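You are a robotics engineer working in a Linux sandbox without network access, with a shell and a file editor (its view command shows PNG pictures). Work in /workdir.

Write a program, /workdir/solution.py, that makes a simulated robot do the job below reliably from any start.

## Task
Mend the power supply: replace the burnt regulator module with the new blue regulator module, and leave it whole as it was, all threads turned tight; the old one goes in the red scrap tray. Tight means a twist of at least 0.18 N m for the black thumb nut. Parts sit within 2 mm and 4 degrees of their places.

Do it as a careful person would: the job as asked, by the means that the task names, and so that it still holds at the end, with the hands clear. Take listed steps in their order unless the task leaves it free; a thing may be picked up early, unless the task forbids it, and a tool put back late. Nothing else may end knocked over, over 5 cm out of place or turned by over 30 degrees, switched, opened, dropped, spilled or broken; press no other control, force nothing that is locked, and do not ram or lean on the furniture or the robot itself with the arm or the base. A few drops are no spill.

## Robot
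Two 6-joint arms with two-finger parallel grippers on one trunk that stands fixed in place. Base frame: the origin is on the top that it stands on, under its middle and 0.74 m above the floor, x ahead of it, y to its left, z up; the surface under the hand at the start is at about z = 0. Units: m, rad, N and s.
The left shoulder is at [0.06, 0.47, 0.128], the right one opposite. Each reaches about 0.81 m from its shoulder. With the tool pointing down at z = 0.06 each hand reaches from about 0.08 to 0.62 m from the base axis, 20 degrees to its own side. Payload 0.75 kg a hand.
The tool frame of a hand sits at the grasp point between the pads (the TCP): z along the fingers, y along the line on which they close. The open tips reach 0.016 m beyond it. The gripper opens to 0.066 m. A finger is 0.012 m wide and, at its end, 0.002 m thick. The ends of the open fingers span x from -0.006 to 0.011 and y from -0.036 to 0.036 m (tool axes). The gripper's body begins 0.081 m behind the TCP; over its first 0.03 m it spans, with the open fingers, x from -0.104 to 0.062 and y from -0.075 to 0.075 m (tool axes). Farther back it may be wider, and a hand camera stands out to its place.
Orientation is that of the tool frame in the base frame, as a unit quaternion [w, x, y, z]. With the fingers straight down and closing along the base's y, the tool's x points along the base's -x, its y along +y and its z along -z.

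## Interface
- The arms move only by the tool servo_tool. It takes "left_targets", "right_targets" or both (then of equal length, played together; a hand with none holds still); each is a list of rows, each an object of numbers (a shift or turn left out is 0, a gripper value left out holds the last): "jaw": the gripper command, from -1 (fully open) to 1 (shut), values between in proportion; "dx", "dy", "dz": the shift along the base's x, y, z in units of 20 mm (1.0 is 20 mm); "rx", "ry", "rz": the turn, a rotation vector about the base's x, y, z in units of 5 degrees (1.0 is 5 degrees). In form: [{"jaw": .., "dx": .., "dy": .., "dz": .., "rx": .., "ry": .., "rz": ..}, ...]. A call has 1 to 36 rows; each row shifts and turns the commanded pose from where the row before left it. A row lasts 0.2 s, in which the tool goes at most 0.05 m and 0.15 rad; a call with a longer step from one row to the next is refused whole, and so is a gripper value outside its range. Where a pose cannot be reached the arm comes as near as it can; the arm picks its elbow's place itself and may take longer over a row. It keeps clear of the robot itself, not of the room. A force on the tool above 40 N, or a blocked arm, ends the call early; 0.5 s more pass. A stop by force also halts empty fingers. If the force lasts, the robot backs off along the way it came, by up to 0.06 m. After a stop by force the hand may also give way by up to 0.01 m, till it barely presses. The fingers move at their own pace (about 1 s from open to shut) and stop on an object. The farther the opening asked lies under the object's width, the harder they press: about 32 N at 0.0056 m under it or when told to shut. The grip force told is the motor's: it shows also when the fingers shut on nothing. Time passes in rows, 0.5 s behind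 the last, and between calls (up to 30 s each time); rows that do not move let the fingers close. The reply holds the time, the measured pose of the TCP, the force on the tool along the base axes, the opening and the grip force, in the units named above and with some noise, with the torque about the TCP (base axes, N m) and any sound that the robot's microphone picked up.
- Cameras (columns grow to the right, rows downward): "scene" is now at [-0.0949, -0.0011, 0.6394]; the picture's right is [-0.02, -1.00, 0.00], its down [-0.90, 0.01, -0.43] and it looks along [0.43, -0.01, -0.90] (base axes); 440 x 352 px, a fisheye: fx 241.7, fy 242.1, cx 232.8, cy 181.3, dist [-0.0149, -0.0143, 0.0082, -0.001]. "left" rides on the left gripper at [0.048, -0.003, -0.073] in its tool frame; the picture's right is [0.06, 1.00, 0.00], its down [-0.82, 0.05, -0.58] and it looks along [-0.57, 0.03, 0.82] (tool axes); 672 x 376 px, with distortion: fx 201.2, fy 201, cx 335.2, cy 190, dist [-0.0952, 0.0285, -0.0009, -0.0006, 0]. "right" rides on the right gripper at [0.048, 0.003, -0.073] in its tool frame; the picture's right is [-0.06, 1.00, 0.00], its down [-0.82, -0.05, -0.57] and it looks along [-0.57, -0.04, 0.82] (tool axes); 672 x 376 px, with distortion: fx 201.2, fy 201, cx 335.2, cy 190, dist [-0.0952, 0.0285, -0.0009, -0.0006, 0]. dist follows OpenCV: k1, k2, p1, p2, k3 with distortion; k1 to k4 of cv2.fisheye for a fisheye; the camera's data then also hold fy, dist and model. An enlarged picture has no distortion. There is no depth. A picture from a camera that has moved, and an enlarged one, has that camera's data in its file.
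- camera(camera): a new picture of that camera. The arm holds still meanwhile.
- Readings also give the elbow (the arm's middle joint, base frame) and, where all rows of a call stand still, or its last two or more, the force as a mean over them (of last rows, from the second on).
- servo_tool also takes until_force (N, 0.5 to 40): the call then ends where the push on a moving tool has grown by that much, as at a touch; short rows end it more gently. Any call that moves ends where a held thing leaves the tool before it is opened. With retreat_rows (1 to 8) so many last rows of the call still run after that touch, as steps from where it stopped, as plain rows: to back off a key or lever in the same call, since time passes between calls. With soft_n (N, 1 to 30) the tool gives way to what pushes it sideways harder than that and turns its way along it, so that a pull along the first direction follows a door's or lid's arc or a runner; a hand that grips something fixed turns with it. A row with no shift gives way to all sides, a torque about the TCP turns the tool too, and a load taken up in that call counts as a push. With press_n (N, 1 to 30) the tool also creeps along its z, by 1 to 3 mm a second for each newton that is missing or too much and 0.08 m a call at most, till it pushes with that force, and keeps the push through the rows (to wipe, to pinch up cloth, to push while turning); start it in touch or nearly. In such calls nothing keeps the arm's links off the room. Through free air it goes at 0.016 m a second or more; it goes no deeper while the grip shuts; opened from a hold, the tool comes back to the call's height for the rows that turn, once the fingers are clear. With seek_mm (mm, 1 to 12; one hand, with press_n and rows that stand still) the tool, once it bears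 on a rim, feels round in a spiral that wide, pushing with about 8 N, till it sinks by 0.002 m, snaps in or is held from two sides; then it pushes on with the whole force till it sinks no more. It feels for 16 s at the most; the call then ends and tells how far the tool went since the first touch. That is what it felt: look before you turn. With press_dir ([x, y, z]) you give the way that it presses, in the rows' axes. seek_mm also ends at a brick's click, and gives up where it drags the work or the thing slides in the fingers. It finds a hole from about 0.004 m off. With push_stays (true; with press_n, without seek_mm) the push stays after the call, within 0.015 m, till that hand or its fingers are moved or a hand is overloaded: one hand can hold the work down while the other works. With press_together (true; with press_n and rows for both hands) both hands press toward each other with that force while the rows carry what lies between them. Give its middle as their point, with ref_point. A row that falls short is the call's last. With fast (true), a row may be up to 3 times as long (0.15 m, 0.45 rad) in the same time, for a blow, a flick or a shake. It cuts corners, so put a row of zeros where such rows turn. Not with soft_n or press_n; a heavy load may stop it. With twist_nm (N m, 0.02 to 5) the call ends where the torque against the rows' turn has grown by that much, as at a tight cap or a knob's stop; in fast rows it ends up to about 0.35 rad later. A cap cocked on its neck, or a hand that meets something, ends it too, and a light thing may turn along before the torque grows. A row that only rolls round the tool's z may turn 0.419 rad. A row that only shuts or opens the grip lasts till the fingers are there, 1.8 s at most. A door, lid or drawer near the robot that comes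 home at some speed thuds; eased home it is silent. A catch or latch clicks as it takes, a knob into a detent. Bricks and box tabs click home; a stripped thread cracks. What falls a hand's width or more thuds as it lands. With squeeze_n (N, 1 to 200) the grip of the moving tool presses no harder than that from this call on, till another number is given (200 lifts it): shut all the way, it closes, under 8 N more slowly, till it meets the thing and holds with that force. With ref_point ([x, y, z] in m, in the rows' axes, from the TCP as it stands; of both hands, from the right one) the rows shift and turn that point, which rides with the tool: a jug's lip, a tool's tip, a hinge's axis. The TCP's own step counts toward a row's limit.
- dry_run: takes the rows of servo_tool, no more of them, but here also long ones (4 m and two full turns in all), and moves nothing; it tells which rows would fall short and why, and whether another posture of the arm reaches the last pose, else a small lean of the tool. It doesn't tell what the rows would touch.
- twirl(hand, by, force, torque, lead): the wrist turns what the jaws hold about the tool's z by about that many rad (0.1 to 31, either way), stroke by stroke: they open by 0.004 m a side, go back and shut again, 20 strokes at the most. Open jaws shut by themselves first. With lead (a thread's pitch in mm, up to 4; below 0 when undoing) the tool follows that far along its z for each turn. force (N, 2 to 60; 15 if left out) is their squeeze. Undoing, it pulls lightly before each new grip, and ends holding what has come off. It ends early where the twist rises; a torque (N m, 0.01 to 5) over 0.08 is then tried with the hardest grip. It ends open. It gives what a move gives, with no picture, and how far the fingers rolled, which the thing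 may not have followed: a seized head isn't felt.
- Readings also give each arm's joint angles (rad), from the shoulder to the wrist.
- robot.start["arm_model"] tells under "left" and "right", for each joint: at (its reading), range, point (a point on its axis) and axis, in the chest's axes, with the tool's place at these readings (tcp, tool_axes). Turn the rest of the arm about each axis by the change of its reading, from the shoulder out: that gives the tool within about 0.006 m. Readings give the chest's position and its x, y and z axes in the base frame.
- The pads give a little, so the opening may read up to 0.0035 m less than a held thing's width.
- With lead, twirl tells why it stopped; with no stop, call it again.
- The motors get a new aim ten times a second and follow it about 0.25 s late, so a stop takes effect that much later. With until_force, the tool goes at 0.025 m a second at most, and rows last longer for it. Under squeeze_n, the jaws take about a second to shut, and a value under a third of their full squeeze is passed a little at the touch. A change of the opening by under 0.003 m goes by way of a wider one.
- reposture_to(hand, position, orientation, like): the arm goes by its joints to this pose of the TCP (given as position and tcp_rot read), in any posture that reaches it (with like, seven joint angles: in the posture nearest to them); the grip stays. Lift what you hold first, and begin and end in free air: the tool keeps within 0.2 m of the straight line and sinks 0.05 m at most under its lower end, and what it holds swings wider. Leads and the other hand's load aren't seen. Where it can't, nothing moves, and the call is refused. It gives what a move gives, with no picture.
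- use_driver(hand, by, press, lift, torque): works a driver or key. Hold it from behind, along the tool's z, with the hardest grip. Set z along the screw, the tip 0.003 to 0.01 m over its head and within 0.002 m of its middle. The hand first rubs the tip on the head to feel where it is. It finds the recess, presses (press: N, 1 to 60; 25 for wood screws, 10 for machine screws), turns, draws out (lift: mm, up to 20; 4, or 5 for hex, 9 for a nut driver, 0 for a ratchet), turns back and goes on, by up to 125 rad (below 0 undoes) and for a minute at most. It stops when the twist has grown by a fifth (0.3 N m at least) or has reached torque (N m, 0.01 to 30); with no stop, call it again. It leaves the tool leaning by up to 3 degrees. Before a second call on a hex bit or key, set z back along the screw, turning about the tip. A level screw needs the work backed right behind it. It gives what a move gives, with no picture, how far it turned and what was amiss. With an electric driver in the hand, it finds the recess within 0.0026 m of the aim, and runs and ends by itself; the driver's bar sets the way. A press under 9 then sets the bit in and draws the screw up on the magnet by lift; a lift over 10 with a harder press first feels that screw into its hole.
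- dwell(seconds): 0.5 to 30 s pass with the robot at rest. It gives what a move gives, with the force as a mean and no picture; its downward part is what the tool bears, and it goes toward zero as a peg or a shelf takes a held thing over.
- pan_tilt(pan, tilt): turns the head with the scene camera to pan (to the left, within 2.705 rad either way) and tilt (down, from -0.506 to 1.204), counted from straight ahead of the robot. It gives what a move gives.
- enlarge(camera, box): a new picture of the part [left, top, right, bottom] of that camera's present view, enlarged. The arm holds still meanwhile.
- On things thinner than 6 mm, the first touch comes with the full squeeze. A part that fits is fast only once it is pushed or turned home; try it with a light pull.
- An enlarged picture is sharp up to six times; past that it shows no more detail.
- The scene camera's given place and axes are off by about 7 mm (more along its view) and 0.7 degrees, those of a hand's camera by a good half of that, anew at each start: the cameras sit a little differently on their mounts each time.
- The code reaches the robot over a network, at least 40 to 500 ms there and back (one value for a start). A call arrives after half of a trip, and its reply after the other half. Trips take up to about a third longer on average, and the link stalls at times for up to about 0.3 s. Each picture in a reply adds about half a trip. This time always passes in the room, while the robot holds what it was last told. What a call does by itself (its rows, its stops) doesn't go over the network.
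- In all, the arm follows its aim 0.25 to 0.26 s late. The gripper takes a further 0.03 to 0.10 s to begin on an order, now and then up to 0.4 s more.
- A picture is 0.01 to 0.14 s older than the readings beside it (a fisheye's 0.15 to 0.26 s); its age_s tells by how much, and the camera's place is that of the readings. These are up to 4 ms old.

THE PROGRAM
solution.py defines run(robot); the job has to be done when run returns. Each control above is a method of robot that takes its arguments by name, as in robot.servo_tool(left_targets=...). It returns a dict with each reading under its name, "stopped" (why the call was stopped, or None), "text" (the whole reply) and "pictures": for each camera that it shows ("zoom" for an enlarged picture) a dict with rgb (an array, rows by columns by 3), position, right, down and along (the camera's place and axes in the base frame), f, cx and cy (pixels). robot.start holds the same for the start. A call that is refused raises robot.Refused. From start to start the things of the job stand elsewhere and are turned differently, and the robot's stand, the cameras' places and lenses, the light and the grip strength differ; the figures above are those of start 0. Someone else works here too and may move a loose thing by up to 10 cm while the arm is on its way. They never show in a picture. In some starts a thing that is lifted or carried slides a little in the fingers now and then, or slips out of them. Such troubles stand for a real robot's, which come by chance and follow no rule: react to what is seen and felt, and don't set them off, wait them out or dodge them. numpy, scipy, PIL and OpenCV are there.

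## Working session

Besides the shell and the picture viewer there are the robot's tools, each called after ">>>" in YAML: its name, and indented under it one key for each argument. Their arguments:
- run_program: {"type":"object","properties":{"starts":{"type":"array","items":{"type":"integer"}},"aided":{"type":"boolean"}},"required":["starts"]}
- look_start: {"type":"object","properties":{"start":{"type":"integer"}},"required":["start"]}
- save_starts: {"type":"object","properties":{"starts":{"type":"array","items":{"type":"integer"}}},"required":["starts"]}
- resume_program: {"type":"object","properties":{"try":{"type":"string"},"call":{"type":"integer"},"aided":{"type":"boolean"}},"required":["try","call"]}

Start 0 reads:
t: 0.0
left_position: [0.4113, 0.3869, 0.2696]
left_tcp_rot: [-0.005, 0.0, 1.0, 0.002]
left_wrist_force: [0.0, 0.2, -0.1]
left_wrist_torque: [0.0, 0.0, -0.02]
left_gripper_width: 0.0659
left_grasp_force: 0.0
left_joint angles: [0.234, 0.023, 0.0, 1.405, 0.0, 1.724, 0.23]
left_elbow: [0.1255, 0.455, 0.4273]
right_position: [0.2879, -0.0335, 0.2453]
right_tcp_rot: [-0.004, -0.002, 1.0, -0.007]
right_wrist_force: [-0.4, -0.9, -0.2]
right_wrist_torque: [0.01, -0.03, 0.04]
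right_gripper_width: 0.0661
right_grasp_force: 0.1
right_joint angles: [1.089, 0.567, 0.0, 0.679, 0.002, 1.913, 1.086]
right_elbow: [0.1576, -0.2824, 0.3484]
chest position: [-0.0001, -0.0, 0.128]
chest axes: [[1.0, 0.0004, 0.0], [-0.0004, 1.0, 0.0], [0.0, 0.0, 1.0]]
head pan, tilt: [-0.016, 1.122]
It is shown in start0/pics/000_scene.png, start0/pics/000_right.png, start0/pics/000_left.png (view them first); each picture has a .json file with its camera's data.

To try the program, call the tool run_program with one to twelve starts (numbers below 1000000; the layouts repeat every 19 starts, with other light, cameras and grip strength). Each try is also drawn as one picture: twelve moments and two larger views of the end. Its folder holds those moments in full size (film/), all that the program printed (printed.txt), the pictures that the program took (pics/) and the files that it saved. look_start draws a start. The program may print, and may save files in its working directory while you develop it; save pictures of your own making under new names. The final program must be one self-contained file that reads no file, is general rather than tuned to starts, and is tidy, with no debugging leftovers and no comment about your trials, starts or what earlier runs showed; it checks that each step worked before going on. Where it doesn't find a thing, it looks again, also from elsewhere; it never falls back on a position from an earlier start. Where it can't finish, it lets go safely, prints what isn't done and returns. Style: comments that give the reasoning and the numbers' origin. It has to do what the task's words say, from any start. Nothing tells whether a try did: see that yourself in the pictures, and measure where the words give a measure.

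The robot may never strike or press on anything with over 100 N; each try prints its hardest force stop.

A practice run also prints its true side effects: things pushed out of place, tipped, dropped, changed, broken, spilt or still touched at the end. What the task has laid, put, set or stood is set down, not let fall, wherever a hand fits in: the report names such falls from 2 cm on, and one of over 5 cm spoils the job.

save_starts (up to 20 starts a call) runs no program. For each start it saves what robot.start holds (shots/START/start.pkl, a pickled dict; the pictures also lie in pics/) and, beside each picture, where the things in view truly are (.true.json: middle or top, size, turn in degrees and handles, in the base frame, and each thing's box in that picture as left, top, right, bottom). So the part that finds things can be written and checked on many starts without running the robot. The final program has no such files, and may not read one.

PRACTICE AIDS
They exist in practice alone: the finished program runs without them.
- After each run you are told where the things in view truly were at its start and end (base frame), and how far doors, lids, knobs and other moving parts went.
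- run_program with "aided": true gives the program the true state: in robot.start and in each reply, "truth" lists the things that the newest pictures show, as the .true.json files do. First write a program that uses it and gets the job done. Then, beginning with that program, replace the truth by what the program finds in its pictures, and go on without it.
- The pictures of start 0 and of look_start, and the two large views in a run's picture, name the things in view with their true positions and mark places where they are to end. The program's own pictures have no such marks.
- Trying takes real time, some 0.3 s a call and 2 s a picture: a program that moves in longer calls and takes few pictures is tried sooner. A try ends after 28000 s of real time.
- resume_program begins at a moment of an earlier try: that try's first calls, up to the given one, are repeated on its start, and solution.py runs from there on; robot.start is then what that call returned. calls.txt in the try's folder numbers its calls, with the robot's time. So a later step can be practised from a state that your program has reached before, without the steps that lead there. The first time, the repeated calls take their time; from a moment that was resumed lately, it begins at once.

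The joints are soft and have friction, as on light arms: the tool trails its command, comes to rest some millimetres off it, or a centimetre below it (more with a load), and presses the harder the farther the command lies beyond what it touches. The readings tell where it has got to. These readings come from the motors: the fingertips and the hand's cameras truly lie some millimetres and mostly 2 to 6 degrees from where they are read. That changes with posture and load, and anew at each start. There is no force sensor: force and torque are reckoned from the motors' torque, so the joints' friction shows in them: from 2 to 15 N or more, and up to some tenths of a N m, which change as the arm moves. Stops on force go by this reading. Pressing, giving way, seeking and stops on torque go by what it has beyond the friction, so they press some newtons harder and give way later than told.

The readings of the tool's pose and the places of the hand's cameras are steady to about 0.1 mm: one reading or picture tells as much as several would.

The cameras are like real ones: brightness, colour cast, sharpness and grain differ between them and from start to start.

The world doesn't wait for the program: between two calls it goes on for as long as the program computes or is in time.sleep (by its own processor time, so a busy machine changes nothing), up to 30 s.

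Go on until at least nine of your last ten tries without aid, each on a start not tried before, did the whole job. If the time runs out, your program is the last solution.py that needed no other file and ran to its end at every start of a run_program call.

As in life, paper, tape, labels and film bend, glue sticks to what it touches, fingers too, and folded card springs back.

```bash
cd /workdir; ls -laR . | head -50; cat start0/pics/*.json; nproc; free -g; python3 -V; pip list 2>/dev/null | head -50
```

```text
.:
total 16
drwxr-xr-x  4 agent agent 4096 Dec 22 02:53 .
drwxr-xr-x 22 root  root  4096 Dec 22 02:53 ..
drwxr-xr-x  2 agent agent 4096 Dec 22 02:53 pics
drwxr-xr-x  3 agent agent 4096 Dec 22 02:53 start0

./pics:
total 8
drwxr-xr-x 2 agent agent 4096 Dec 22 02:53 .
drwxr-xr-x 4 agent agent 4096 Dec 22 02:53 ..

./start0:
total 12
drwxr-xr-x 3 agent agent 4096 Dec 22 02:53 .
drwxr-xr-x 4 agent agent 4096 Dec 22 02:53 ..
drwxr-xr-x 2 agent agent 4096 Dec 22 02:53 pics

./start0/pics:
total 880
drwxr-xr-x 2 agent agent   4096 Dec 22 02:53 .
drwxr-xr-x 3 agent agent   4096 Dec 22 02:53 ..
-rw-r--r-- 1 agent agent    278 Jan  1  1970 000_left.json
-rw-r--r-- 1 agent agent 304527 Jan  1  1970 000_left.png
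-rw-r--r-- 1 agent agent    279 Jan  1  1970 000_right.json
-rw-r--r-- 1 agent agent 341961 Jan  1  1970 000_right.png
-rw-r--r-- 1 agent agent    278 Jan  1  1970 000_scene.json
-rw-r--r-- 1 agent agent 226354 Jan  1  1970 000_scene.png
{"position": [0.3639, 0.3841, 0.3433], "right": [-0.0601, 0.9981, 0.0027], "down": [0.8218, 0.0479, 0.5677], "along": [0.5666, 0.0364, -0.8232], "f": 201.2, "cx": 335.2, "cy": 190.0, "fy": 201.0, "dist": [-0.0952, 0.0285, -0.0009, -0.0006, 0], "model": "radial", "age_s": 0.087}{"position": [0.2404, -0.029, 0.3187], "right": [0.0557, 0.9984, -0.0158], "down": [0.821, -0.0367, 0.5698], "along": [0.5682, -0.0447, -0.8216], "f": 201.2, "cx": 335.2, "cy": 190.0, "fy": 201.0, "dist": [-0.0952, 0.0285, -0.0009, -0.0006, 0], "model": "radial", "age_s": 0.109}{"position": [-0.0949, -0.0011, 0.6394], "right": [-0.0159, -0.9999, 0.0], "down": [-0.9011, 0.0143, -0.4335], "along": [0.4334, -0.0069, -0.9012], "f": 241.7, "cx": 232.8, "cy": 181.3, "fy": 242.1, "dist": [-0.0149, -0.0143, 0.0082, -0.001], "model": "fisheye", "age_s": 0.171}2
               total        used        free      shared  buff/cache   available
Mem:               3           0           3           0           0           3
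Swap:              0           0           0
Python 3.13.15
```

View /workdir/start0/pics/000_scene.png

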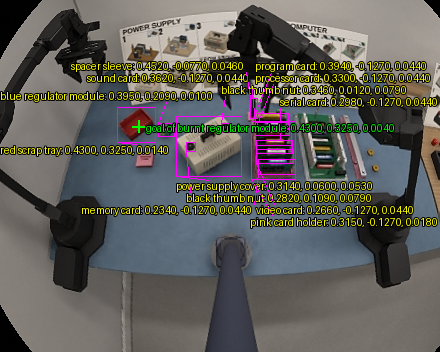

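View /workdir/start0/pics/000_right.png

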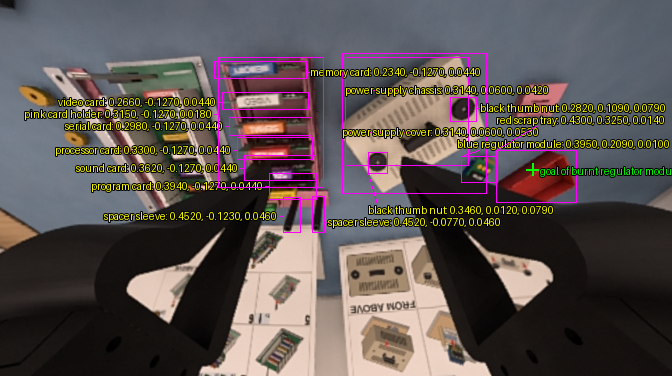

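View /workdir/start0/pics/000_left.png

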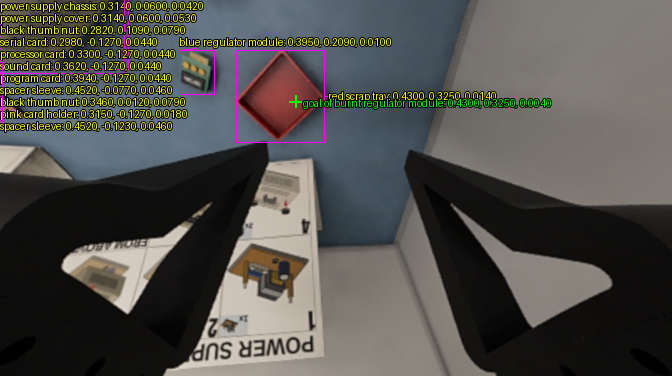

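>>> save_starts:
  starts: [0,1,2,3,4,5,6,7,8,9,10,11,12,13,14,15,16,17,18]

```text
shots/0: start.pkl, pics/000_scene.true.json, pics/000_right.true.json, pics/000_left.true.json
shots/1: start.pkl, pics/000_scene.true.json, pics/000_right.true.json, pics/000_left.true.json
shots/2: start.pkl, pics/000_scene.true.json, pics/000_right.true.json, pics/000_left.true.json
shots/3: start.pkl, pics/000_scene.true.json, pics/000_right.true.json, pics/000_left.true.json
shots/4: start.pkl, pics/000_scene.true.json, pics/000_right.true.json, pics/000_left.true.json
shots/5: start.pkl, pics/000_scene.true.json, pics/000_right.true.json, pics/000_left.true.json
shots/6: start.pkl, pics/000_scene.true.json, pics/000_right.true.json, pics/000_left.true.json
shots/7: start.pkl, pics/000_scene.true.json, pics/000_right.true.json, pics/000_left.true.json
shots/8: start.pkl, pics/000_scene.true.json, pics/000_right.true.json, pics/000_left.true.json
shots/9: start.pkl, pics/000_scene.true.json, pics/000_right.true.json, pics/000_left.true.json
shots/10: start.pkl, pics/000_scene.true.json, pics/000_right.true.json, pics/000_left.true.json
shots/11: start.pkl, pics/000_scene.true.json, pics/000_right.true.json, pics/000_left.true.json
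shots/12: start.pkl, pics/000_scene.true.json, pics/000_right.true.json, pics/000_left.true.json
shots/13: start.pkl, pics/000_scene.true.json, pics/000_right.true.json, pics/000_left.true.json
shots/14: start.pkl, pics/000_scene.true.json, pics/000_right.true.json, pics/000_left.true.json
shots/15: start.pkl, pics/000_scene.true.json, pics/000_right.true.json, pics/000_left.true.json
shots/16: start.pkl, pics/000_scene.true.json, pics/000_right.true.json, pics/000_left.true.json
shots/17: start.pkl, pics/000_scene.true.json, pics/000_right.true.json, pics/000_left.true.json
shots/18: start.pkl, pics/000_scene.true.json, pics/000_right.true.json, pics/000_left.true.json
```

```bash
cd /workdir; ls -R shots | head -40; python3 -c "import numpy, scipy, cv2, PIL; print(numpy.__version__, scipy.__version__, cv2.__version__, PIL.__version__)"; python3 -c "import matplotlib"; which gcc cc g++
```

```text
shots:
0
1
10
11
12
13
14
15
16
17
18
2
3
4
5
6
7
8
9

shots/0:
pics
start.pkl

shots/0/pics:
000_left.json
000_left.png
000_left.true.json
000_right.json
000_right.png
000_right.true.json
000_scene.json
000_scene.png
000_scene.true.json

shots/1:
pics
start.pkl

2.3.5 1.16.1 4.12.0 12.3.0Traceback (most recent call last):
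  File "<string>", line 1, in <module>
    import matplotlib
ModuleNotFoundError: No module named 'matplotlib'
which: no gcc in (/usr/local/sbin:/usr/local/bin:/usr/sbin:/usr/bin:/sbin:/bin)
which: no cc in (/usr/local/sbin:/usr/local/bin:/usr/sbin:/usr/bin:/sbin:/bin)
which: no g++ in (/usr/local/sbin:/usr/local/bin:/usr/sbin:/usr/bin:/sbin:/bin)
```

```bash
cd /workdir; cat shots/0/pics/000_scene.true.json; echo; python3 -c "
import pickle
s=pickle.load(open('shots/0/start.pkl','rb'))
for k,v in s.items():
    if k=='pictures':
        for c,p in v.items(): print(c,{a:(b if a!='rgb' else b.shape) for a,b in p.items()})
    else: print(k,':',v)
"
```

```text
{"time_s": 0.0, "things": [{"name": "power supply chassis", "centre": [0.314, 0.06, 0.042], "size": [0.156, 0.106, 0.084], "yaw": -56.0, "tilt": 0, "foot_top_z": [0.0, 0.084]}, {"name": "power supply cover", "centre": [0.314, 0.06, 0.053], "size": [0.156, 0.106, 0.089], "yaw": -56.0, "tilt": 0, "foot_top_z": [0.008, 0.097], "box": [176, 116, 241, 176]}, {"name": "blue regulator module", "centre": [0.395, 0.209, 0.01], "size": [0.038, 0.02, 0.046], "yaw": -114.0, "tilt": 90, "foot_top_z": [0.0, 0.02], "box": [158, 123, 174, 136]}, {"name": "black thumb nut", "centre": [0.282, 0.109, 0.079], "size": [0.025, 0.025, 0.013], "yaw": -56.0, "tilt": 0, "foot_top_z": [0.073, 0.086], "box": [186, 142, 195, 151]}, {"name": "black thumb nut", "centre": [0.346, 0.012, 0.079], "size": [0.025, 0.025, 0.013], "yaw": -56.0, "tilt": 0, "foot_top_z": [0.073, 0.086], "box": [221, 123, 230, 132]}, {"name": "red scrap tray", "top": [0.43, 0.325, 0.004], "size": [0.09, 0.074], "yaw": -47.0}, {"name": "serial card", "centre": [0.298, -0.127, 0.044], "size": [0.1, 0.012, 0.076], "yaw": -90.0, "tilt": 2, "foot_top_z": [0.006, 0.082], "box":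 [256, 140, 292, 153]}, {"name": "video card", "centre": [0.266, -0.127, 0.044], "size": [0.1, 0.012, 0.076], "yaw": -90.0, "tilt": 2, "foot_top_z": [0.006, 0.082], "box": [256, 149, 293, 163]}, {"name": "processor card", "centre": [0.33, -0.127, 0.044], "size": [0.1, 0.012, 0.076], "yaw": -90.0, "tilt": 2, "foot_top_z": [0.006, 0.082], "box": [255, 129, 291, 145]}, {"name": "memory card", "centre": [0.234, -0.127, 0.044], "size": [0.1, 0.012, 0.076], "yaw": -90.0, "tilt": 2, "foot_top_z": [0.006, 0.082], "box": [258, 159, 295, 174]}, {"name": "sound card", "centre": [0.362, -0.127, 0.044], "size": [0.1, 0.012, 0.076], "yaw": -90.0, "tilt": 2, "foot_top_z": [0.006, 0.082], "box": [255, 122, 289, 135]}, {"name": "program card", "centre": [0.394, -0.127, 0.044], "size": [0.1, 0.012, 0.076], "yaw": -90.0, "tilt": 2, "foot_top_z": [0.006, 0.082], "box": [255, 113, 288, 128]}, {"name": "pink card holder", "centre": [0.315, -0.127, 0.018], "size": [0.116, 0.188, 0.036], "yaw": -90.0, "tilt": 0, "foot_top_z": [0.0, 0.036], "box": [251, 121, 295, 179]}, {"name": "spacer sleeve", "centre": [0.452, -0.077, 0.046], "size": [0.014, 0.014, 0.081], "yaw": 90.0, "tilt": 0, "foot_top_z": [0.006, 0.087], "box": [250, 98, 257, 118]}, {"name": "red scrap tray", "centre": [0.43, 0.325, 0.014], "size": [0.1, 0.084, 0.028], "yaw": 133.0, "tilt": 0, "foot_top_z": [0.0, 0.028], "box": [117, 107, 155, 142]}, {"name": "spacer sleeve", "centre": [0.452, -0.123, 0.046], "size": [0.014, 0.014, 0.081], "yaw": 90.0, "tilt": 0, "foot_top_z": [0.006, 0.087]}]}
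stopped : None
text : t: 0.0
left_position: [0.4113, 0.3869, 0.2696]
left_tcp_rot: [-0.005, 0.0, 1.0, 0.002]
left_wrist_force: [0.0, 0.2, -0.1]
left_wrist_torque: [0.0, 0.0, -0.02]
left_gripper_width: 0.0659
left_grasp_force: 0.0
left_joint angles: [0.234, 0.023, 0.0, 1.405, 0.0, 1.724, 0.23]
left_elbow: [0.1255, 0.455, 0.4273]
right_position: [0.2879, -0.0335, 0.2453]
right_tcp_rot: [-0.004, -0.002, 1.0, -0.007]
right_wrist_force: [-0.4, -0.9, -0.2]
right_wrist_torque: [0.01, -0.03, 0.04]
right_gripper_width: 0.0661
right_grasp_force: 0.1
right_joint angles: [1.089, 0.567, 0.0, 0.679, 0.002, 1.913, 1.086]
right_elbow: [0.1576, -0.2824, 0.3484]
chest position: [-0.0001, -0.0, 0.128]
chest axes: [[1.0, 0.0004, 0.0], [-0.0004, 1.0, 0.0], [0.0, 0.0, 1.0]]
head pan, tilt: [-0.016, 1.122]
t : 0.0
left_position : [0.4113, 0.3869, 0.2696]
left_tcp_rot : [-0.005, 0.0, 1.0, 0.002]
left_wrist_force : [0.0, 0.2, -0.1]
left_wrist_torque : [0.0, 0.0, -0.02]
left_gripper_width : 0.0659
left_grasp_force : 0.0
left_joint angles : [0.234, 0.023, 0.0, 1.405, 0.0, 1.724, 0.23]
left_elbow : [0.1255, 0.455, 0.4273]
right_position : [0.2879, -0.0335, 0.2453]
right_tcp_rot : [-0.004, -0.002, 1.0, -0.007]
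right_wrist_force : [-0.4, -0.9, -0.2]
right_wrist_torque : [0.01, -0.03, 0.04]
right_gripper_width : 0.0661
right_grasp_force : 0.1
right_joint angles : [1.089, 0.567, 0.0, 0.679, 0.002, 1.913, 1.086]
right_elbow : [0.1576, -0.2824, 0.3484]
chest position : [-0.0001, -0.0, 0.128]
chest axes : [[1.0, 0.0004, 0.0], [-0.0004, 1.0, 0.0], [0.0, 0.0, 1.0]]
head pan, tilt : [-0.016, 1.122]
scene {'position': array([-0.0949, -0.0011,  0.6394]), 'right': array([-0.0159, -0.9999,  0.    ]), 'down': array([-0.9011,  0.0143, -0.4335]), 'along': array([ 0.4334, -0.0069, -0.9012]), 'f': 241.7, 'cx': 232.8, 'cy': 181.3, 'fy': 242.1, 'dist': array([-0.0149, -0.0143,  0.0082, -0.001 ]), 'model': 'fisheye', 'age_s': 0.171, 'rgb': (352, 440, 3)}
right {'position': array([ 0.2404, -0.029 ,  0.3187]), 'right': array([ 0.0557,  0.9984, -0.0158]), 'down': array([ 0.821 , -0.0367,  0.5698]), 'along': array([ 0.5682, -0.0447, -0.8216]), 'f': 201.2, 'cx': 335.2, 'cy': 190.0, 'fy': 201.0, 'dist': array([-0.0952,  0.0285, -0.0009, -0.0006,  0.    ]), 'model': 'radial', 'age_s': 0.109, 'rgb': (376, 672, 3)}
left {'position': array([0.3639, 0.3841, 0.3433]), 'right': array([-0.0601,  0.9981,  0.0027]), 'down': array([0.8218, 0.0479, 0.5677]), 'along': array([ 0.5666,  0.0364, -0.8232]), 'f': 201.2, 'cx': 335.2, 'cy': 190.0, 'fy': 201.0, 'dist': array([-0.0952,  0.0285, -0.0009, -0.0006,  0.    ]), 'model': 'radial', 'age_s': 0.087, 'rgb': (376, 672, 3)}
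arm_model : {'left': {'at': [0.233, 0.02269, 0.0, 1.40551, -0.00087, 1.72456, 0.23108], 'range': [[-3.05433, 3.05433], [-1.81514, 1.22173], [0.0, 0.0], [0.03491, 3.10669], [-3.05433, 3.05433], [-1.8326, 2.19911], [-3.05433, 3.05433]], 'point': [[0.06, 0.47, -0.048], [0.06, 0.47, 0.0], [0.06, 0.47, 0.0], [0.1246, 0.4547, 0.2986], [0.3172, 0.409, 0.327], [0.4135, 0.3861, 0.3412], [0.4124, 0.3865, 0.2365]], 'axis': [[0.0, 0.0, -1.0], [0.2309, 0.973, 0.0], [0.0, 0.0, 0.0], [0.2309, 0.973, 0.0], [-0.9631, 0.2286, -0.1421], [0.2308, 0.973, 0.0009], [0.0106, -0.0034, 0.9999]], 'slides': [False, False, False, False, False, False, False], 'tcp': [0.4115, 0.3868, 0.1415], 'tool_axes': [[-1.0, 0.0011, 0.0098], [0.0011, 1.0, 0.0034], [-0.0098, 0.0034, -0.9999]]}, 'right': {'at': [1.08909, 0.56688, 0.0, 0.67893, 0.00105, 1.91253, 1.08612], 'range': [[-3.05433, 3.05433], [-1.81514, 1.22173], [0.0, 0.0], [0.03491, 3.10669], [-3.05433, 3.05433], [-1.8326, 2.19911], [-3.05433, 3.05433]], 'point': [[0.06, -0.47, -0.048], [0.06, -0.47, 0.0], [0.06, -0.47, 0.0], [0.1579, -0.2827, 0.2211], [0.2457, -0.1148, 0.285], [0.2896, -0.0308, 0.317], [0.2887, -0.0323, 0.2122]], 'axis': [[0.0, 0.0, 1.0], [-0.8862, 0.4633, 0.0], [0.0, 0.0, 0.0], [-0.8862, 0.4633, 0.0], [0.4391, 0.8398, 0.3194], [-0.8863, 0.4631, 0.0009], [-0.0085, -0.0144, -0.9999]], 'slides': [False, False, False, False, False, False, False], 'tcp': [0.288, -0.0337, 0.1173], 'tool_axes': [[-1.0, -0.0023, 0.0078], [-0.0024, 0.9999, -0.0143], [-0.0077, -0.0144, -0.9999]]}}
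```

```bash
cd /workdir; mkdir -p v; python3 -c "
from PIL import Image
ims=[Image.open(f'shots/{i}/pics/000_scene.png') for i in range(19)]
print([i.size for i in ims])
for k in range(2):
    W=Image.new('RGB',(440*4,300*3))
    for j,im in enumerate(ims[k*10:k*10+10]):
        W.paste(im.crop((0,0,440,300)),((j%4)*440,(j//4)*300))
    W.save(f'v/scenes{k}.png')
"
```

```text
[(440, 352), (440, 352), (440, 352), (440, 352), (440, 352), (440, 352), (440, 352), (440, 352), (440, 352), (440, 352), (440, 352), (440, 352), (440, 352), (440, 352), (440, 352), (440, 352), (440, 352), (440, 352), (440, 352)]
```

View /workdir/v/scenes0.png

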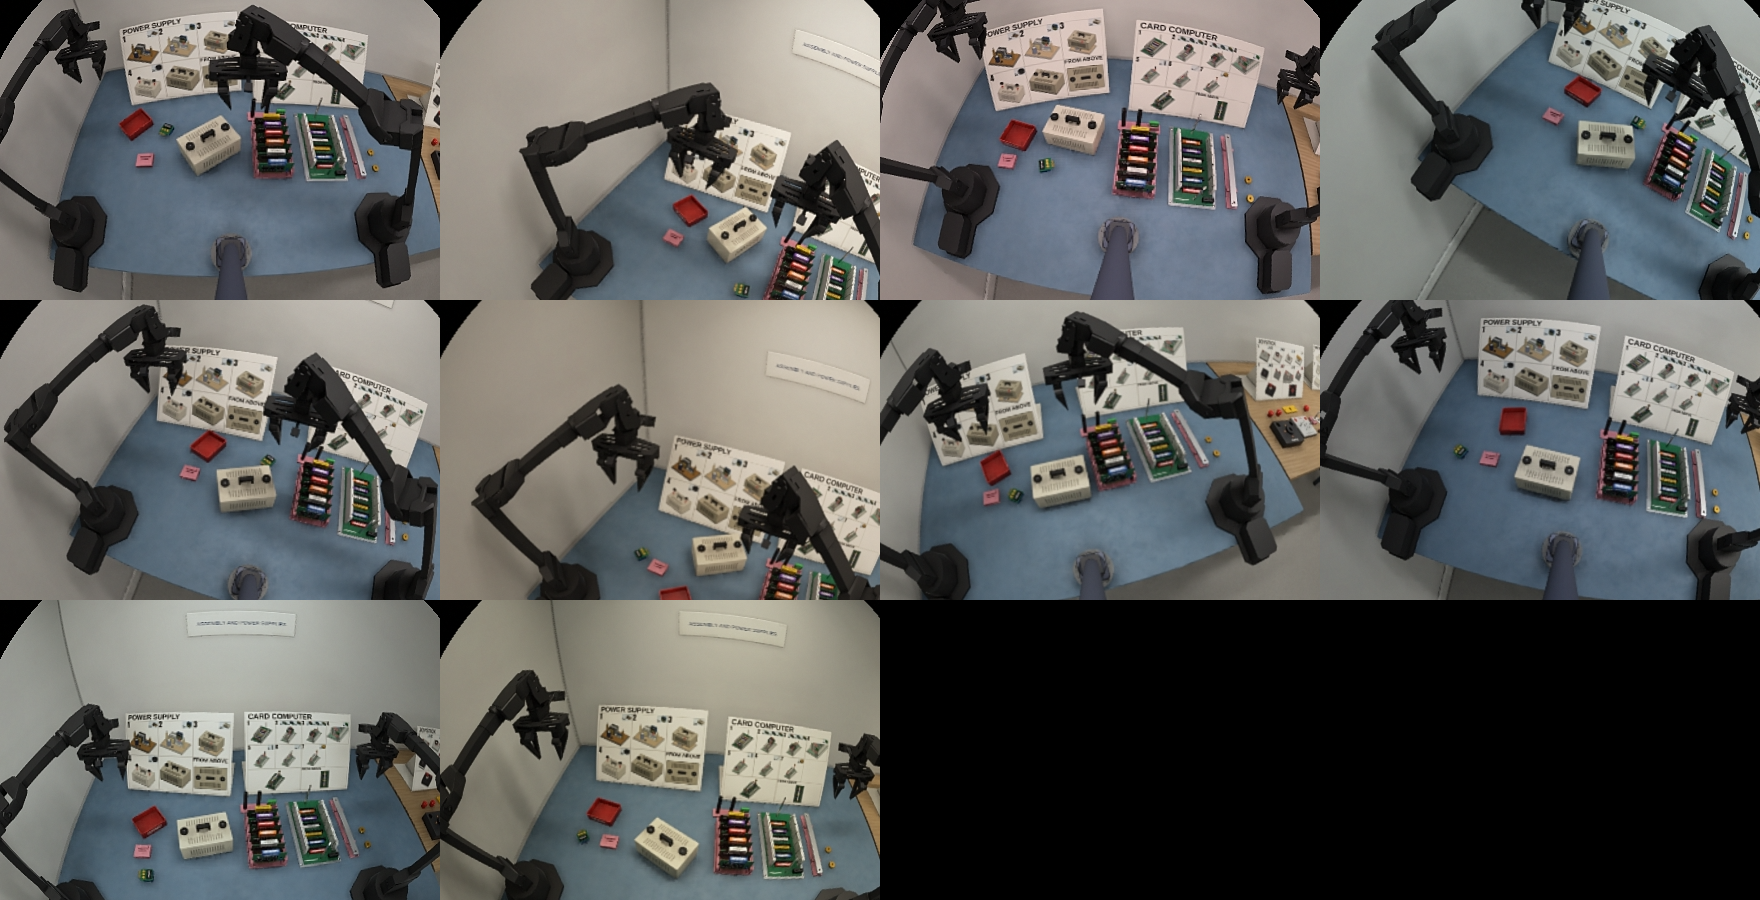

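View /workdir/v/scenes1.png

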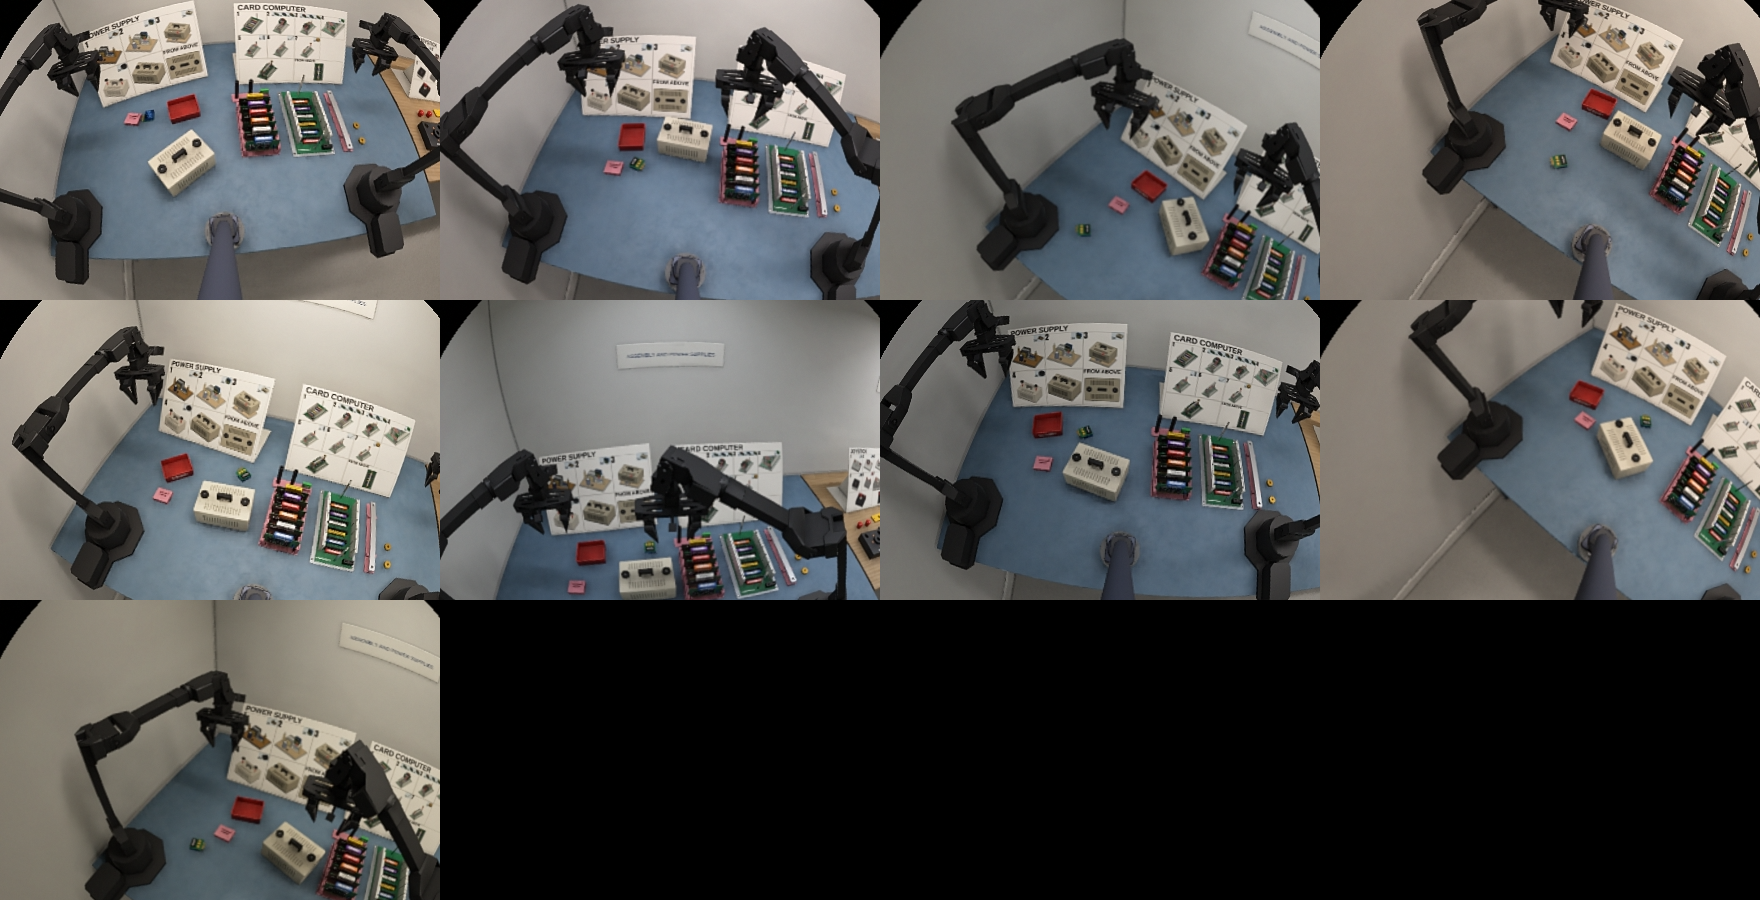

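```bash
cd /workdir; python3 -c "
import json,pickle
for i in range(19):
    seen={}
    for c in ['scene','left','right']:
        for t in json.load(open(f'shots/{i}/pics/000_{c}.true.json'))['things']:
            if 'centre' in t: seen[(t['name'],tuple(t['centre']))]=t
    s=pickle.load(open(f'shots/{i}/start.pkl','rb'))
    print(i,s['left_position'],s['right_position'],s['chest position'], s['pictures']['scene']['position'])
    for (n,c),t in seen.items():
        if any(k in n for k in ['chassis','regul','scrap','holder']): print('   ',n,c,t['yaw'],t['tilt'],t['size'])
    print('    others', sorted({n for (n,c) in seen if not any(k in n for k in ['chassis','regul','scrap','holder','card','cover','black thumb'])}))
"
```

```text
0 [0.4113, 0.3869, 0.2696] [0.2879, -0.0335, 0.2453] [-0.0001, -0.0, 0.128] [-0.0949 -0.0011  0.6394]
    power supply chassis (0.314, 0.06, 0.042) -56.0 0 [0.156, 0.106, 0.084]
    blue regulator module (0.395, 0.209, 0.01) -114.0 90 [0.038, 0.02, 0.046]
    pink card holder (0.315, -0.127, 0.018) -90.0 0 [0.116, 0.188, 0.036]
    red scrap tray (0.43, 0.325, 0.014) 133.0 0 [0.1, 0.084, 0.028]
    others ['spacer sleeve']
1 [0.2905, 0.2037, 0.2882] [0.2876, -0.0368, 0.2672] [0.0, 0.0001, 0.128] [-0.0847  0.0455  0.6669]
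    power supply chassis (0.377, 0.088, 0.042) -28.0 0 [0.156, 0.106, 0.084]
    blue regulator module (0.22, 0.002, 0.01) -169.0 90 [0.038, 0.02, 0.046]
    pink card holder (0.315, -0.127, 0.018) -90.0 0 [0.116, 0.188, 0.036]
    pink module holder (0.285, 0.265, 0.011) -90.0 0 [0.054, 0.044, 0.021]
    others ['spacer sleeve']
2 [0.2942, 0.3912, 0.3445] [0.396, -0.4695, 0.2046] [0.0001, -0.0, 0.1279] [-0.1002  0.0082  0.6356]
    power supply chassis (0.298, 0.164, 0.042) -100.0 0 [0.156, 0.106, 0.084]
    blue regulator module (0.184, 0.231, 0.01) 20.0 90 [0.038, 0.02, 0.046]
    red scrap tray (0.279, 0.355, 0.014) -103.0 0 [0.1, 0.084, 0.028]
    pink module holder (0.185, 0.365, 0.011) -90.0 0 [0.054, 0.044, 0.021]
    others ['computer leaflet', 'green blade fuse', 'holding bar', 'pink bar rest', 'power supply leaflet']
3 [0.3091, 0.2825, 0.3278] [0.2898, -0.0173, 0.2456] [0.0001, -0.0, 0.128] [-0.1092  0.0298  0.6345]
    power supply chassis (0.254, 0.08, 0.042) -64.0 0 [0.156, 0.106, 0.084]
    blue regulator module (0.407, 0.017, 0.01) -5.0 90 [0.038, 0.02, 0.046]
    pink card holder (0.315, -0.127, 0.018) -90.0 0 [0.116, 0.188, 0.036]
    others ['green blade fuse', 'spacer sleeve']
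4 [0.3226, 0.3239, 0.3049] [0.2896, -0.0179, 0.2452] [-0.0, 0.0001, 0.128] [-0.0898  0.0207  0.647 ]
    power supply chassis (0.262, 0.079, 0.042) -67.0 0 [0.156, 0.106, 0.084]
    blue regulator module (0.398, 0.037, 0.01) -116.0 90 [0.038, 0.02, 0.046]
    pink card holder (0.315, -0.127, 0.018) -90.0 0 [0.116, 0.188, 0.036]
    pink module holder (0.285, 0.265, 0.011) -90.0 0 [0.054, 0.044, 0.021]
    others ['spacer sleeve']
5 [0.2716, 0.3189, 0.3473] [0.2902, -0.0127, 0.246] [-0.0001, 0.0, 0.128] [-0.0765  0.0413  0.6774]
    power supply chassis (0.395, 0.104, 0.042) -59.0 0 [0.156, 0.106, 0.084]
    blue regulator module (0.309, 0.339, 0.01) 57.0 90 [0.038, 0.02, 0.046]
    pink card holder (0.315, -0.127, 0.018) -90.0 0 [0.116, 0.188, 0.036]
    red scrap tray (0.191, 0.153, 0.014) 38.0 0 [0.1, 0.084, 0.028]
    others ['spacer sleeve']
6 [0.2964, 0.1943, 0.2846] [0.3488, -0.0627, 0.2453] [-0.0002, -0.0, 0.1279] [-0.0933 -0.0187  0.6431]
    power supply chassis (0.261, 0.032, 0.042) -92.0 0 [0.156, 0.106, 0.084]
    blue regulator module (0.27, 0.183, 0.01) 144.0 90 [0.038, 0.02, 0.046]
    pink card holder (0.315, -0.127, 0.018) -90.0 0 [0.116, 0.188, 0.036]
    others ['green blade fuse', 'spacer sleeve']
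7 [0.3116, 0.4084, 0.3057] [0.3959, -0.4699, 0.2048] [-0.0, 0.0, 0.128] [-0.0955  0.0128  0.64  ]
    power supply chassis (0.206, 0.076, 0.042) -94.0 0 [0.156, 0.106, 0.084]
    blue regulator module (0.244, 0.376, 0.01) 157.0 90 [0.038, 0.02, 0.046]
    pink module holder (0.235, 0.265, 0.011) -90.0 0 [0.054, 0.044, 0.021]
    red scrap tray (0.389, 0.232, 0.014) -170.0 0 [0.1, 0.084, 0.028]
    pink peg holder (0.402, -0.128, 0.013) -90.0 0 [0.132, 0.036, 0.026]
    others ['computer leaflet', 'green blade fuse', 'holding bar', 'pink bar rest', 'spacer sleeve']
8 [0.3907, 0.3103, 0.2475] [0.396, -0.4696, 0.2049] [-0.0001, -0.0002, 0.1279] [-0.0729 -0.0045  0.6654]
    power supply chassis (0.324, 0.06, 0.042) -80.0 0 [0.156, 0.106, 0.084]
    blue regulator module (0.199, 0.243, 0.01) -176.0 90 [0.038, 0.02, 0.046]
    red scrap tray (0.4, 0.259, 0.014) -52.0 0 [0.1, 0.084, 0.028]
    pink module holder (0.285, 0.265, 0.011) -90.0 0 [0.054, 0.044, 0.021]
    others ['computer leaflet', 'green blade fuse', 'holding bar', 'pink bar rest', 'power supply leaflet']
9 [0.3151, 0.3756, 0.3349] [0.3959, -0.4696, 0.2052] [0.0001, -0.0001, 0.128] [-0.0728  0.0125  0.667 ]
    power supply chassis (0.273, 0.078, 0.042) -121.0 0 [0.156, 0.106, 0.084]
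    blue regulator module (0.288, 0.362, 0.01) 128.0 90 [0.038, 0.02, 0.046]
    red scrap tray (0.398, 0.317, 0.014) -102.0 0 [0.1, 0.084, 0.028]
    pink module holder (0.285, 0.265, 0.011) -90.0 0 [0.054, 0.044, 0.021]
    others ['computer leaflet', 'green blade fuse', 'holding bar', 'pink bar rest', 'spacer sleeve']
10 [0.3512, 0.3371, 0.2482] [0.3955, -0.4699, 0.2045] [-0.0, -0.0002, 0.1281] [-0.1014 -0.0059  0.6346]
    power supply chassis (0.202, 0.102, 0.042) -54.0 0 [0.156, 0.106, 0.084]
    blue regulator module (0.409, 0.232, 0.01) 0.0 90 [0.038, 0.02, 0.046]
    pink module holder (0.408, 0.287, 0.011) -105.0 0 [0.054, 0.044, 0.021]
    red scrap tray (0.417, 0.105, 0.014) 102.0 0 [0.1, 0.084, 0.028]
    others ['computer leaflet', 'green blade fuse', 'holding bar', 'pink bar rest', 'power supply leaflet']
11 [0.3256, 0.2632, 0.2888] [0.3455, -0.08, 0.2459] [0.0001, -0.0002, 0.128] [-0.0906  0.0118  0.6443]
    power supply chassis (0.409, 0.056, 0.042) -95.0 0 [0.156, 0.106, 0.084]
    blue regulator module (0.308, 0.191, 0.01) -17.0 90 [0.038, 0.02, 0.046]
    pink card holder (0.315, -0.127, 0.018) -90.0 0 [0.116, 0.188, 0.036]
    others ['green blade fuse', 'spacer sleeve']
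12 [0.3048, 0.287, 0.3027] [0.3492, -0.0617, 0.2455] [0.0, 0.0001, 0.1281] [-0.0931  0.0469  0.6572]
    power supply chassis (0.315, 0.053, 0.042) -137.0 0 [0.156, 0.106, 0.084]
    blue regulator module (0.143, 0.302, 0.01) -143.0 90 [0.038, 0.02, 0.046]
    pink card holder (0.315, -0.127, 0.018) -90.0 0 [0.116, 0.188, 0.036]
    others ['green blade fuse', 'spacer sleeve']
13 [0.4149, 0.3791, 0.2478] [0.2877, -0.0382, 0.2718] [-0.0, 0.0002, 0.128] [-0.112   0.0341  0.6346]
    power supply chassis (0.327, 0.061, 0.042) -88.0 0 [0.156, 0.106, 0.084]
    blue regulator module (0.15, 0.204, 0.01) -133.0 90 [0.038, 0.02, 0.046]
    pink card holder (0.315, -0.127, 0.018) -90.0 0 [0.116, 0.188, 0.036]
    red scrap tray (0.412, 0.215, 0.014) -83.0 0 [0.1, 0.084, 0.028]
    others ['power supply leaflet', 'spacer sleeve']
14 [0.3621, 0.4295, 0.2858] [0.3954, -0.4701, 0.2044] [0.0, -0.0, 0.1279] [-0.086   0.0241  0.6521]
    power supply chassis (0.246, 0.155, 0.042) -84.0 0 [0.156, 0.106, 0.084]
    blue regulator module (0.397, 0.144, 0.01) 145.0 90 [0.038, 0.02, 0.046]
    red scrap tray (0.352, 0.368, 0.014) -51.0 0 [0.1, 0.084, 0.028]
    pink module holder (0.235, 0.365, 0.011) -90.0 0 [0.054, 0.044, 0.021]
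    others ['computer leaflet', 'green blade fuse', 'holding bar', 'pink bar rest', 'power supply leaflet']
15 [0.3275, 0.2612, 0.2476] [0.2875, -0.0377, 0.2459] [-0.0, 0.0, 0.1282] [-0.0677 -0.0076  0.676 ]
    power supply chassis (0.29, 0.037, 0.042) -88.0 0 [0.156, 0.106, 0.084]
    blue regulator module (0.437, 0.025, 0.01) 91.0 90 [0.038, 0.02, 0.046]
    pink module holder (0.285, 0.266, 0.011) -90.0 0 [0.054, 0.044, 0.021]
    pink card holder (0.315, -0.127, 0.018) -90.0 0 [0.116, 0.188, 0.036]
    red scrap tray (0.419, 0.23, 0.014) 96.0 0 [0.1, 0.084, 0.028]
    others ['spacer sleeve']
16 [0.3546, 0.374, 0.279] [0.3961, -0.4703, 0.2047] [-0.0001, -0.0, 0.1279] [-0.0953  0.0077  0.6394]
    power supply chassis (0.211, 0.09, 0.042) -105.0 0 [0.156, 0.106, 0.084]
    blue regulator module (0.363, 0.157, 0.01) -150.0 90 [0.038, 0.02, 0.046]
    red scrap tray (0.381, 0.288, 0.014) -77.0 0 [0.1, 0.084, 0.028]
    pink module holder (0.235, 0.265, 0.011) -90.0 0 [0.054, 0.044, 0.021]
    others ['computer leaflet', 'green blade fuse', 'holding bar', 'pink bar rest', 'power supply leaflet', 'spacer sleeve']
17 [0.2855, 0.3438, 0.3598] [0.3958, -0.4702, 0.2048] [0.0002, 0.0001, 0.1281] [-0.1163  0.0394  0.6346]
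    power supply chassis (0.268, 0.11, 0.042) -122.0 0 [0.156, 0.106, 0.084]
    blue regulator module (0.43, 0.114, 0.01) 127.0 90 [0.038, 0.02, 0.046]
    pink module holder (0.285, 0.265, 0.011) -90.0 0 [0.054, 0.044, 0.021]
    red scrap tray (0.376, 0.328, 0.014) -75.0 0 [0.1, 0.084, 0.028]
    others ['computer leaflet', 'green blade fuse', 'holding bar', 'pink bar rest', 'spacer sleeve']
18 [0.4163, 0.3384, 0.2476] [0.2894, -0.0194, 0.2455] [0.0001, -0.0, 0.128] [-0.0831  0.0414  0.6656]
    power supply chassis (0.299, 0.044, 0.042) -108.0 0 [0.156, 0.106, 0.084]
    blue regulator module (0.206, 0.316, 0.01) 18.0 90 [0.038, 0.02, 0.046]
    pink card holder (0.315, -0.127, 0.018) -90.0 0 [0.116, 0.188, 0.036]
    red scrap tray (0.403, 0.241, 0.014) 104.0 0 [0.1, 0.084, 0.028]
    others ['spacer sleeve']
```

```bash
cd /workdir; cat > solution.py <<'EOF'
import numpy as np
def run(robot):
    r = robot.start
    print(r.keys())
    for t in r.get('truth', []): print(t)
    r = robot.camera(camera='scene')
    print(r['text'])
    for box in [(110,5,170,65),(150,5,210,65),(185,5,245,65),(110,50,170,110),(150,45,210,105),(185,45,245,105),(105,110,185,180),(155,95,235,165)]:
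        r = robot.enlarge(camera='scene', box=list(box))
        print(r['text'], {k:(v if k!='rgb' else v.shape) for k,v in r['pictures']['zoom'].items()})
    r = robot.enlarge(camera='left', box=[0,0,336,188])
    print(r['text'], {k:(v if k!='rgb' else v.shape) for k,v in r['pictures']['zoom'].items()})
    r = robot.servo_tool(left_targets=[{'dz':-0.5}]*4)
    print(r['text']); print(r.keys(), r['pictures'].keys())
    for t in r.get('truth', []): print(t)
EOF
```

```text
(no output)
```

>>> run_program:
  starts: [2]
  aided: true

```text
start 2: the program ran to its end; ended at 3 s after 11 calls; force stops 0; side effects: none; picture: runs/002_start2/film.png
truly, at the start (base frame, m): power supply chassis middle [0.298, 0.164, 0.042], turned -100.0 degrees; power supply cover middle [0.298, 0.164, 0.053], turned -100.0 degrees; blue regulator module middle [0.184, 0.231, 0.01], turned 20.0 degrees; black thumb nut middle [0.308, 0.221, 0.079], turned -100.0 degrees; black thumb nut middle [0.288, 0.107, 0.079], turned -100.0 degrees; red scrap tray top [0.279, 0.355, 0.004], turned 77.0 degrees; holding bar middle [0.24, -0.323, 0.018], turned -90.0 degrees; pink bar rest middle [0.24, -0.323, 0.007], turned -90.0 degrees; computer leaflet middle [0.514, -0.198, 0.133], turned -90.0 degrees; red scrap tray middle [0.279, 0.355, 0.014], turned -103.0 degrees; pink module holder middle [0.185, 0.365, 0.011], turned -90.0 degrees; power supply leaflet middle [0.529, 0.312, 0.133], turned -75.0 degrees; green blade fuse middle [0.352, -0.072, 0.024], turned -90.0 degrees
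truly, at the end (base frame, m): power supply chassis middle [0.298, 0.164, 0.042], turned -100.0 degrees; power supply cover middle [0.298, 0.164, 0.053], turned -100.0 degrees; blue regulator module middle [0.184, 0.231, 0.01], turned 20.0 degrees; black thumb nut middle [0.308, 0.221, 0.079], turned -100.0 degrees; black thumb nut middle [0.288, 0.107, 0.079], turned -100.0 degrees; red scrap tray top [0.279, 0.355, 0.004], turned 77.0 degrees; holding bar middle [0.24, -0.323, 0.018], turned -90.0 degrees; pink bar rest middle [0.24, -0.323, 0.007], turned -90.0 degrees; red scrap tray middle [0.279, 0.355, 0.014], turned -103.0 degrees; pink module holder middle [0.185, 0.365, 0.011], turned -90.0 degrees; computer leaflet middle [0.514, -0.198, 0.133], turned -90.0 degrees; power supply leaflet middle [0.529, 0.312, 0.133], turned -75.0 degrees; green blade fuse middle [0.352, -0.072, 0.024], turned -90.0 degrees
ool's z of: [3.316, -2.618]
chest position: [0.0001, -0.0, 0.1279]
chest axes: [[1.0, 0.0, 0.0], [0.0, 1.0, 0.0], [0.0, 0.0, 1.0]]
head pan, tilt: [0.136, 1.182]
dict_keys(['stopped', 'text', 't', 'left_position', 'left_tcp_rot', 'left_wrist_force', 'left_wrist_torque', 'left_gripper_width', 'left_grasp_force', 'left_joint angles', 'left_elbow', 'right_position', 'right_tcp_rot', 'right_wrist_force', 'right_wrist_torque', 'right_gripper_width', 'right_grasp_force', 'right_joint angles', 'right_elbow', "left joints allow a turn about the tool's z of", 'chest position', 'chest axes', 'head pan, tilt', 'truth', 'pictures']) dict_keys([])
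{'name': 'power supply chassis', 'centre': [0.298, 0.164, 0.042], 'size': [0.156, 0.106, 0.084], 'yaw': -100.0, 'tilt': 0, 'foot_top_z': [0.0, 0.084]}
{'name': 'power supply cover', 'centre': [0.298, 0.164, 0.053], 'size': [0.156, 0.106, 0.089], 'yaw': -100.0, 'tilt': 0, 'foot_top_z': [0.008, 0.097]}
{'name': 'blue regulator module', 'centre': [0.184, 0.231, 0.01], 'size': [0.038, 0.02, 0.046], 'yaw': 20.0, 'tilt': 90, 'foot_top_z': [0.0, 0.02]}
{'name': 'black thumb nut', 'centre': [0.308, 0.221, 0.079], 'size': [0.025, 0.025, 0.013], 'yaw': -100.0, 'tilt': 0, 'foot_top_z': [0.073, 0.086]}
{'name': 'black thumb nut', 'centre': [0.288, 0.107, 0.079], 'size': [0.025, 0.025, 0.013], 'yaw': -100.0, 'tilt': 0, 'foot_top_z': [0.073, 0.086]}
{'name': 'red scrap tray', 'top': [0.279, 0.355, 0.004], 'size': [0.09, 0.074], 'yaw': 77.0}
{'name': 'holding bar', 'centre': [0.24, -0.323, 0.018], 'size': [0.02, 0.248, 0.008], 'yaw': -90.0, 'tilt': 0, 'foot_top_z': [0.014, 0.022]}
{'name': 'pink bar rest', 'centre': [0.24, -0.323, 0.007], 'size': [0.036, 0.25, 0.014], 'yaw': -90.0, 'tilt': 0, 'foot_top_z': [0.0, 0.014]}
{'name': 'red scrap tray', 'centre': [0.279, 0.355, 0.014], 'size': [0.1, 0.084, 0.028], 'yaw': -103.0, 'tilt': 0, 'foot_top_z': [0.0, 0.028]}
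{'name': 'pink module holder', 'centre': [0.185, 0.365, 0.011], 'size': [0.054, 0.044, 0.021], 'yaw': -90.0, 'tilt': 0, 'foot_top_z': [0.0, 0.021]}
{'name': 'computer leaflet', 'centre': [0.514, -0.198, 0.133], 'size': [0.42, 0.193, 0.265], 'yaw': -90.0, 'tilt': 0, 'foot_top_z': [0.0, 0.265]}
{'name': 'power supply leaflet', 'centre': [0.529, 0.312, 0.133], 'size': [0.42, 0.193, 0.265], 'yaw': -75.0, 'tilt': 0, 'foot_top_z': [0.0, 0.265]}
{'name': 'green blade fuse', 'centre': [0.352, -0.072, 0.024], 'size': [0.029, 0.009, 0.033], 'yaw': -90.0, 'tilt': 0, 'foot_top_z': [0.007, 0.04]}
```

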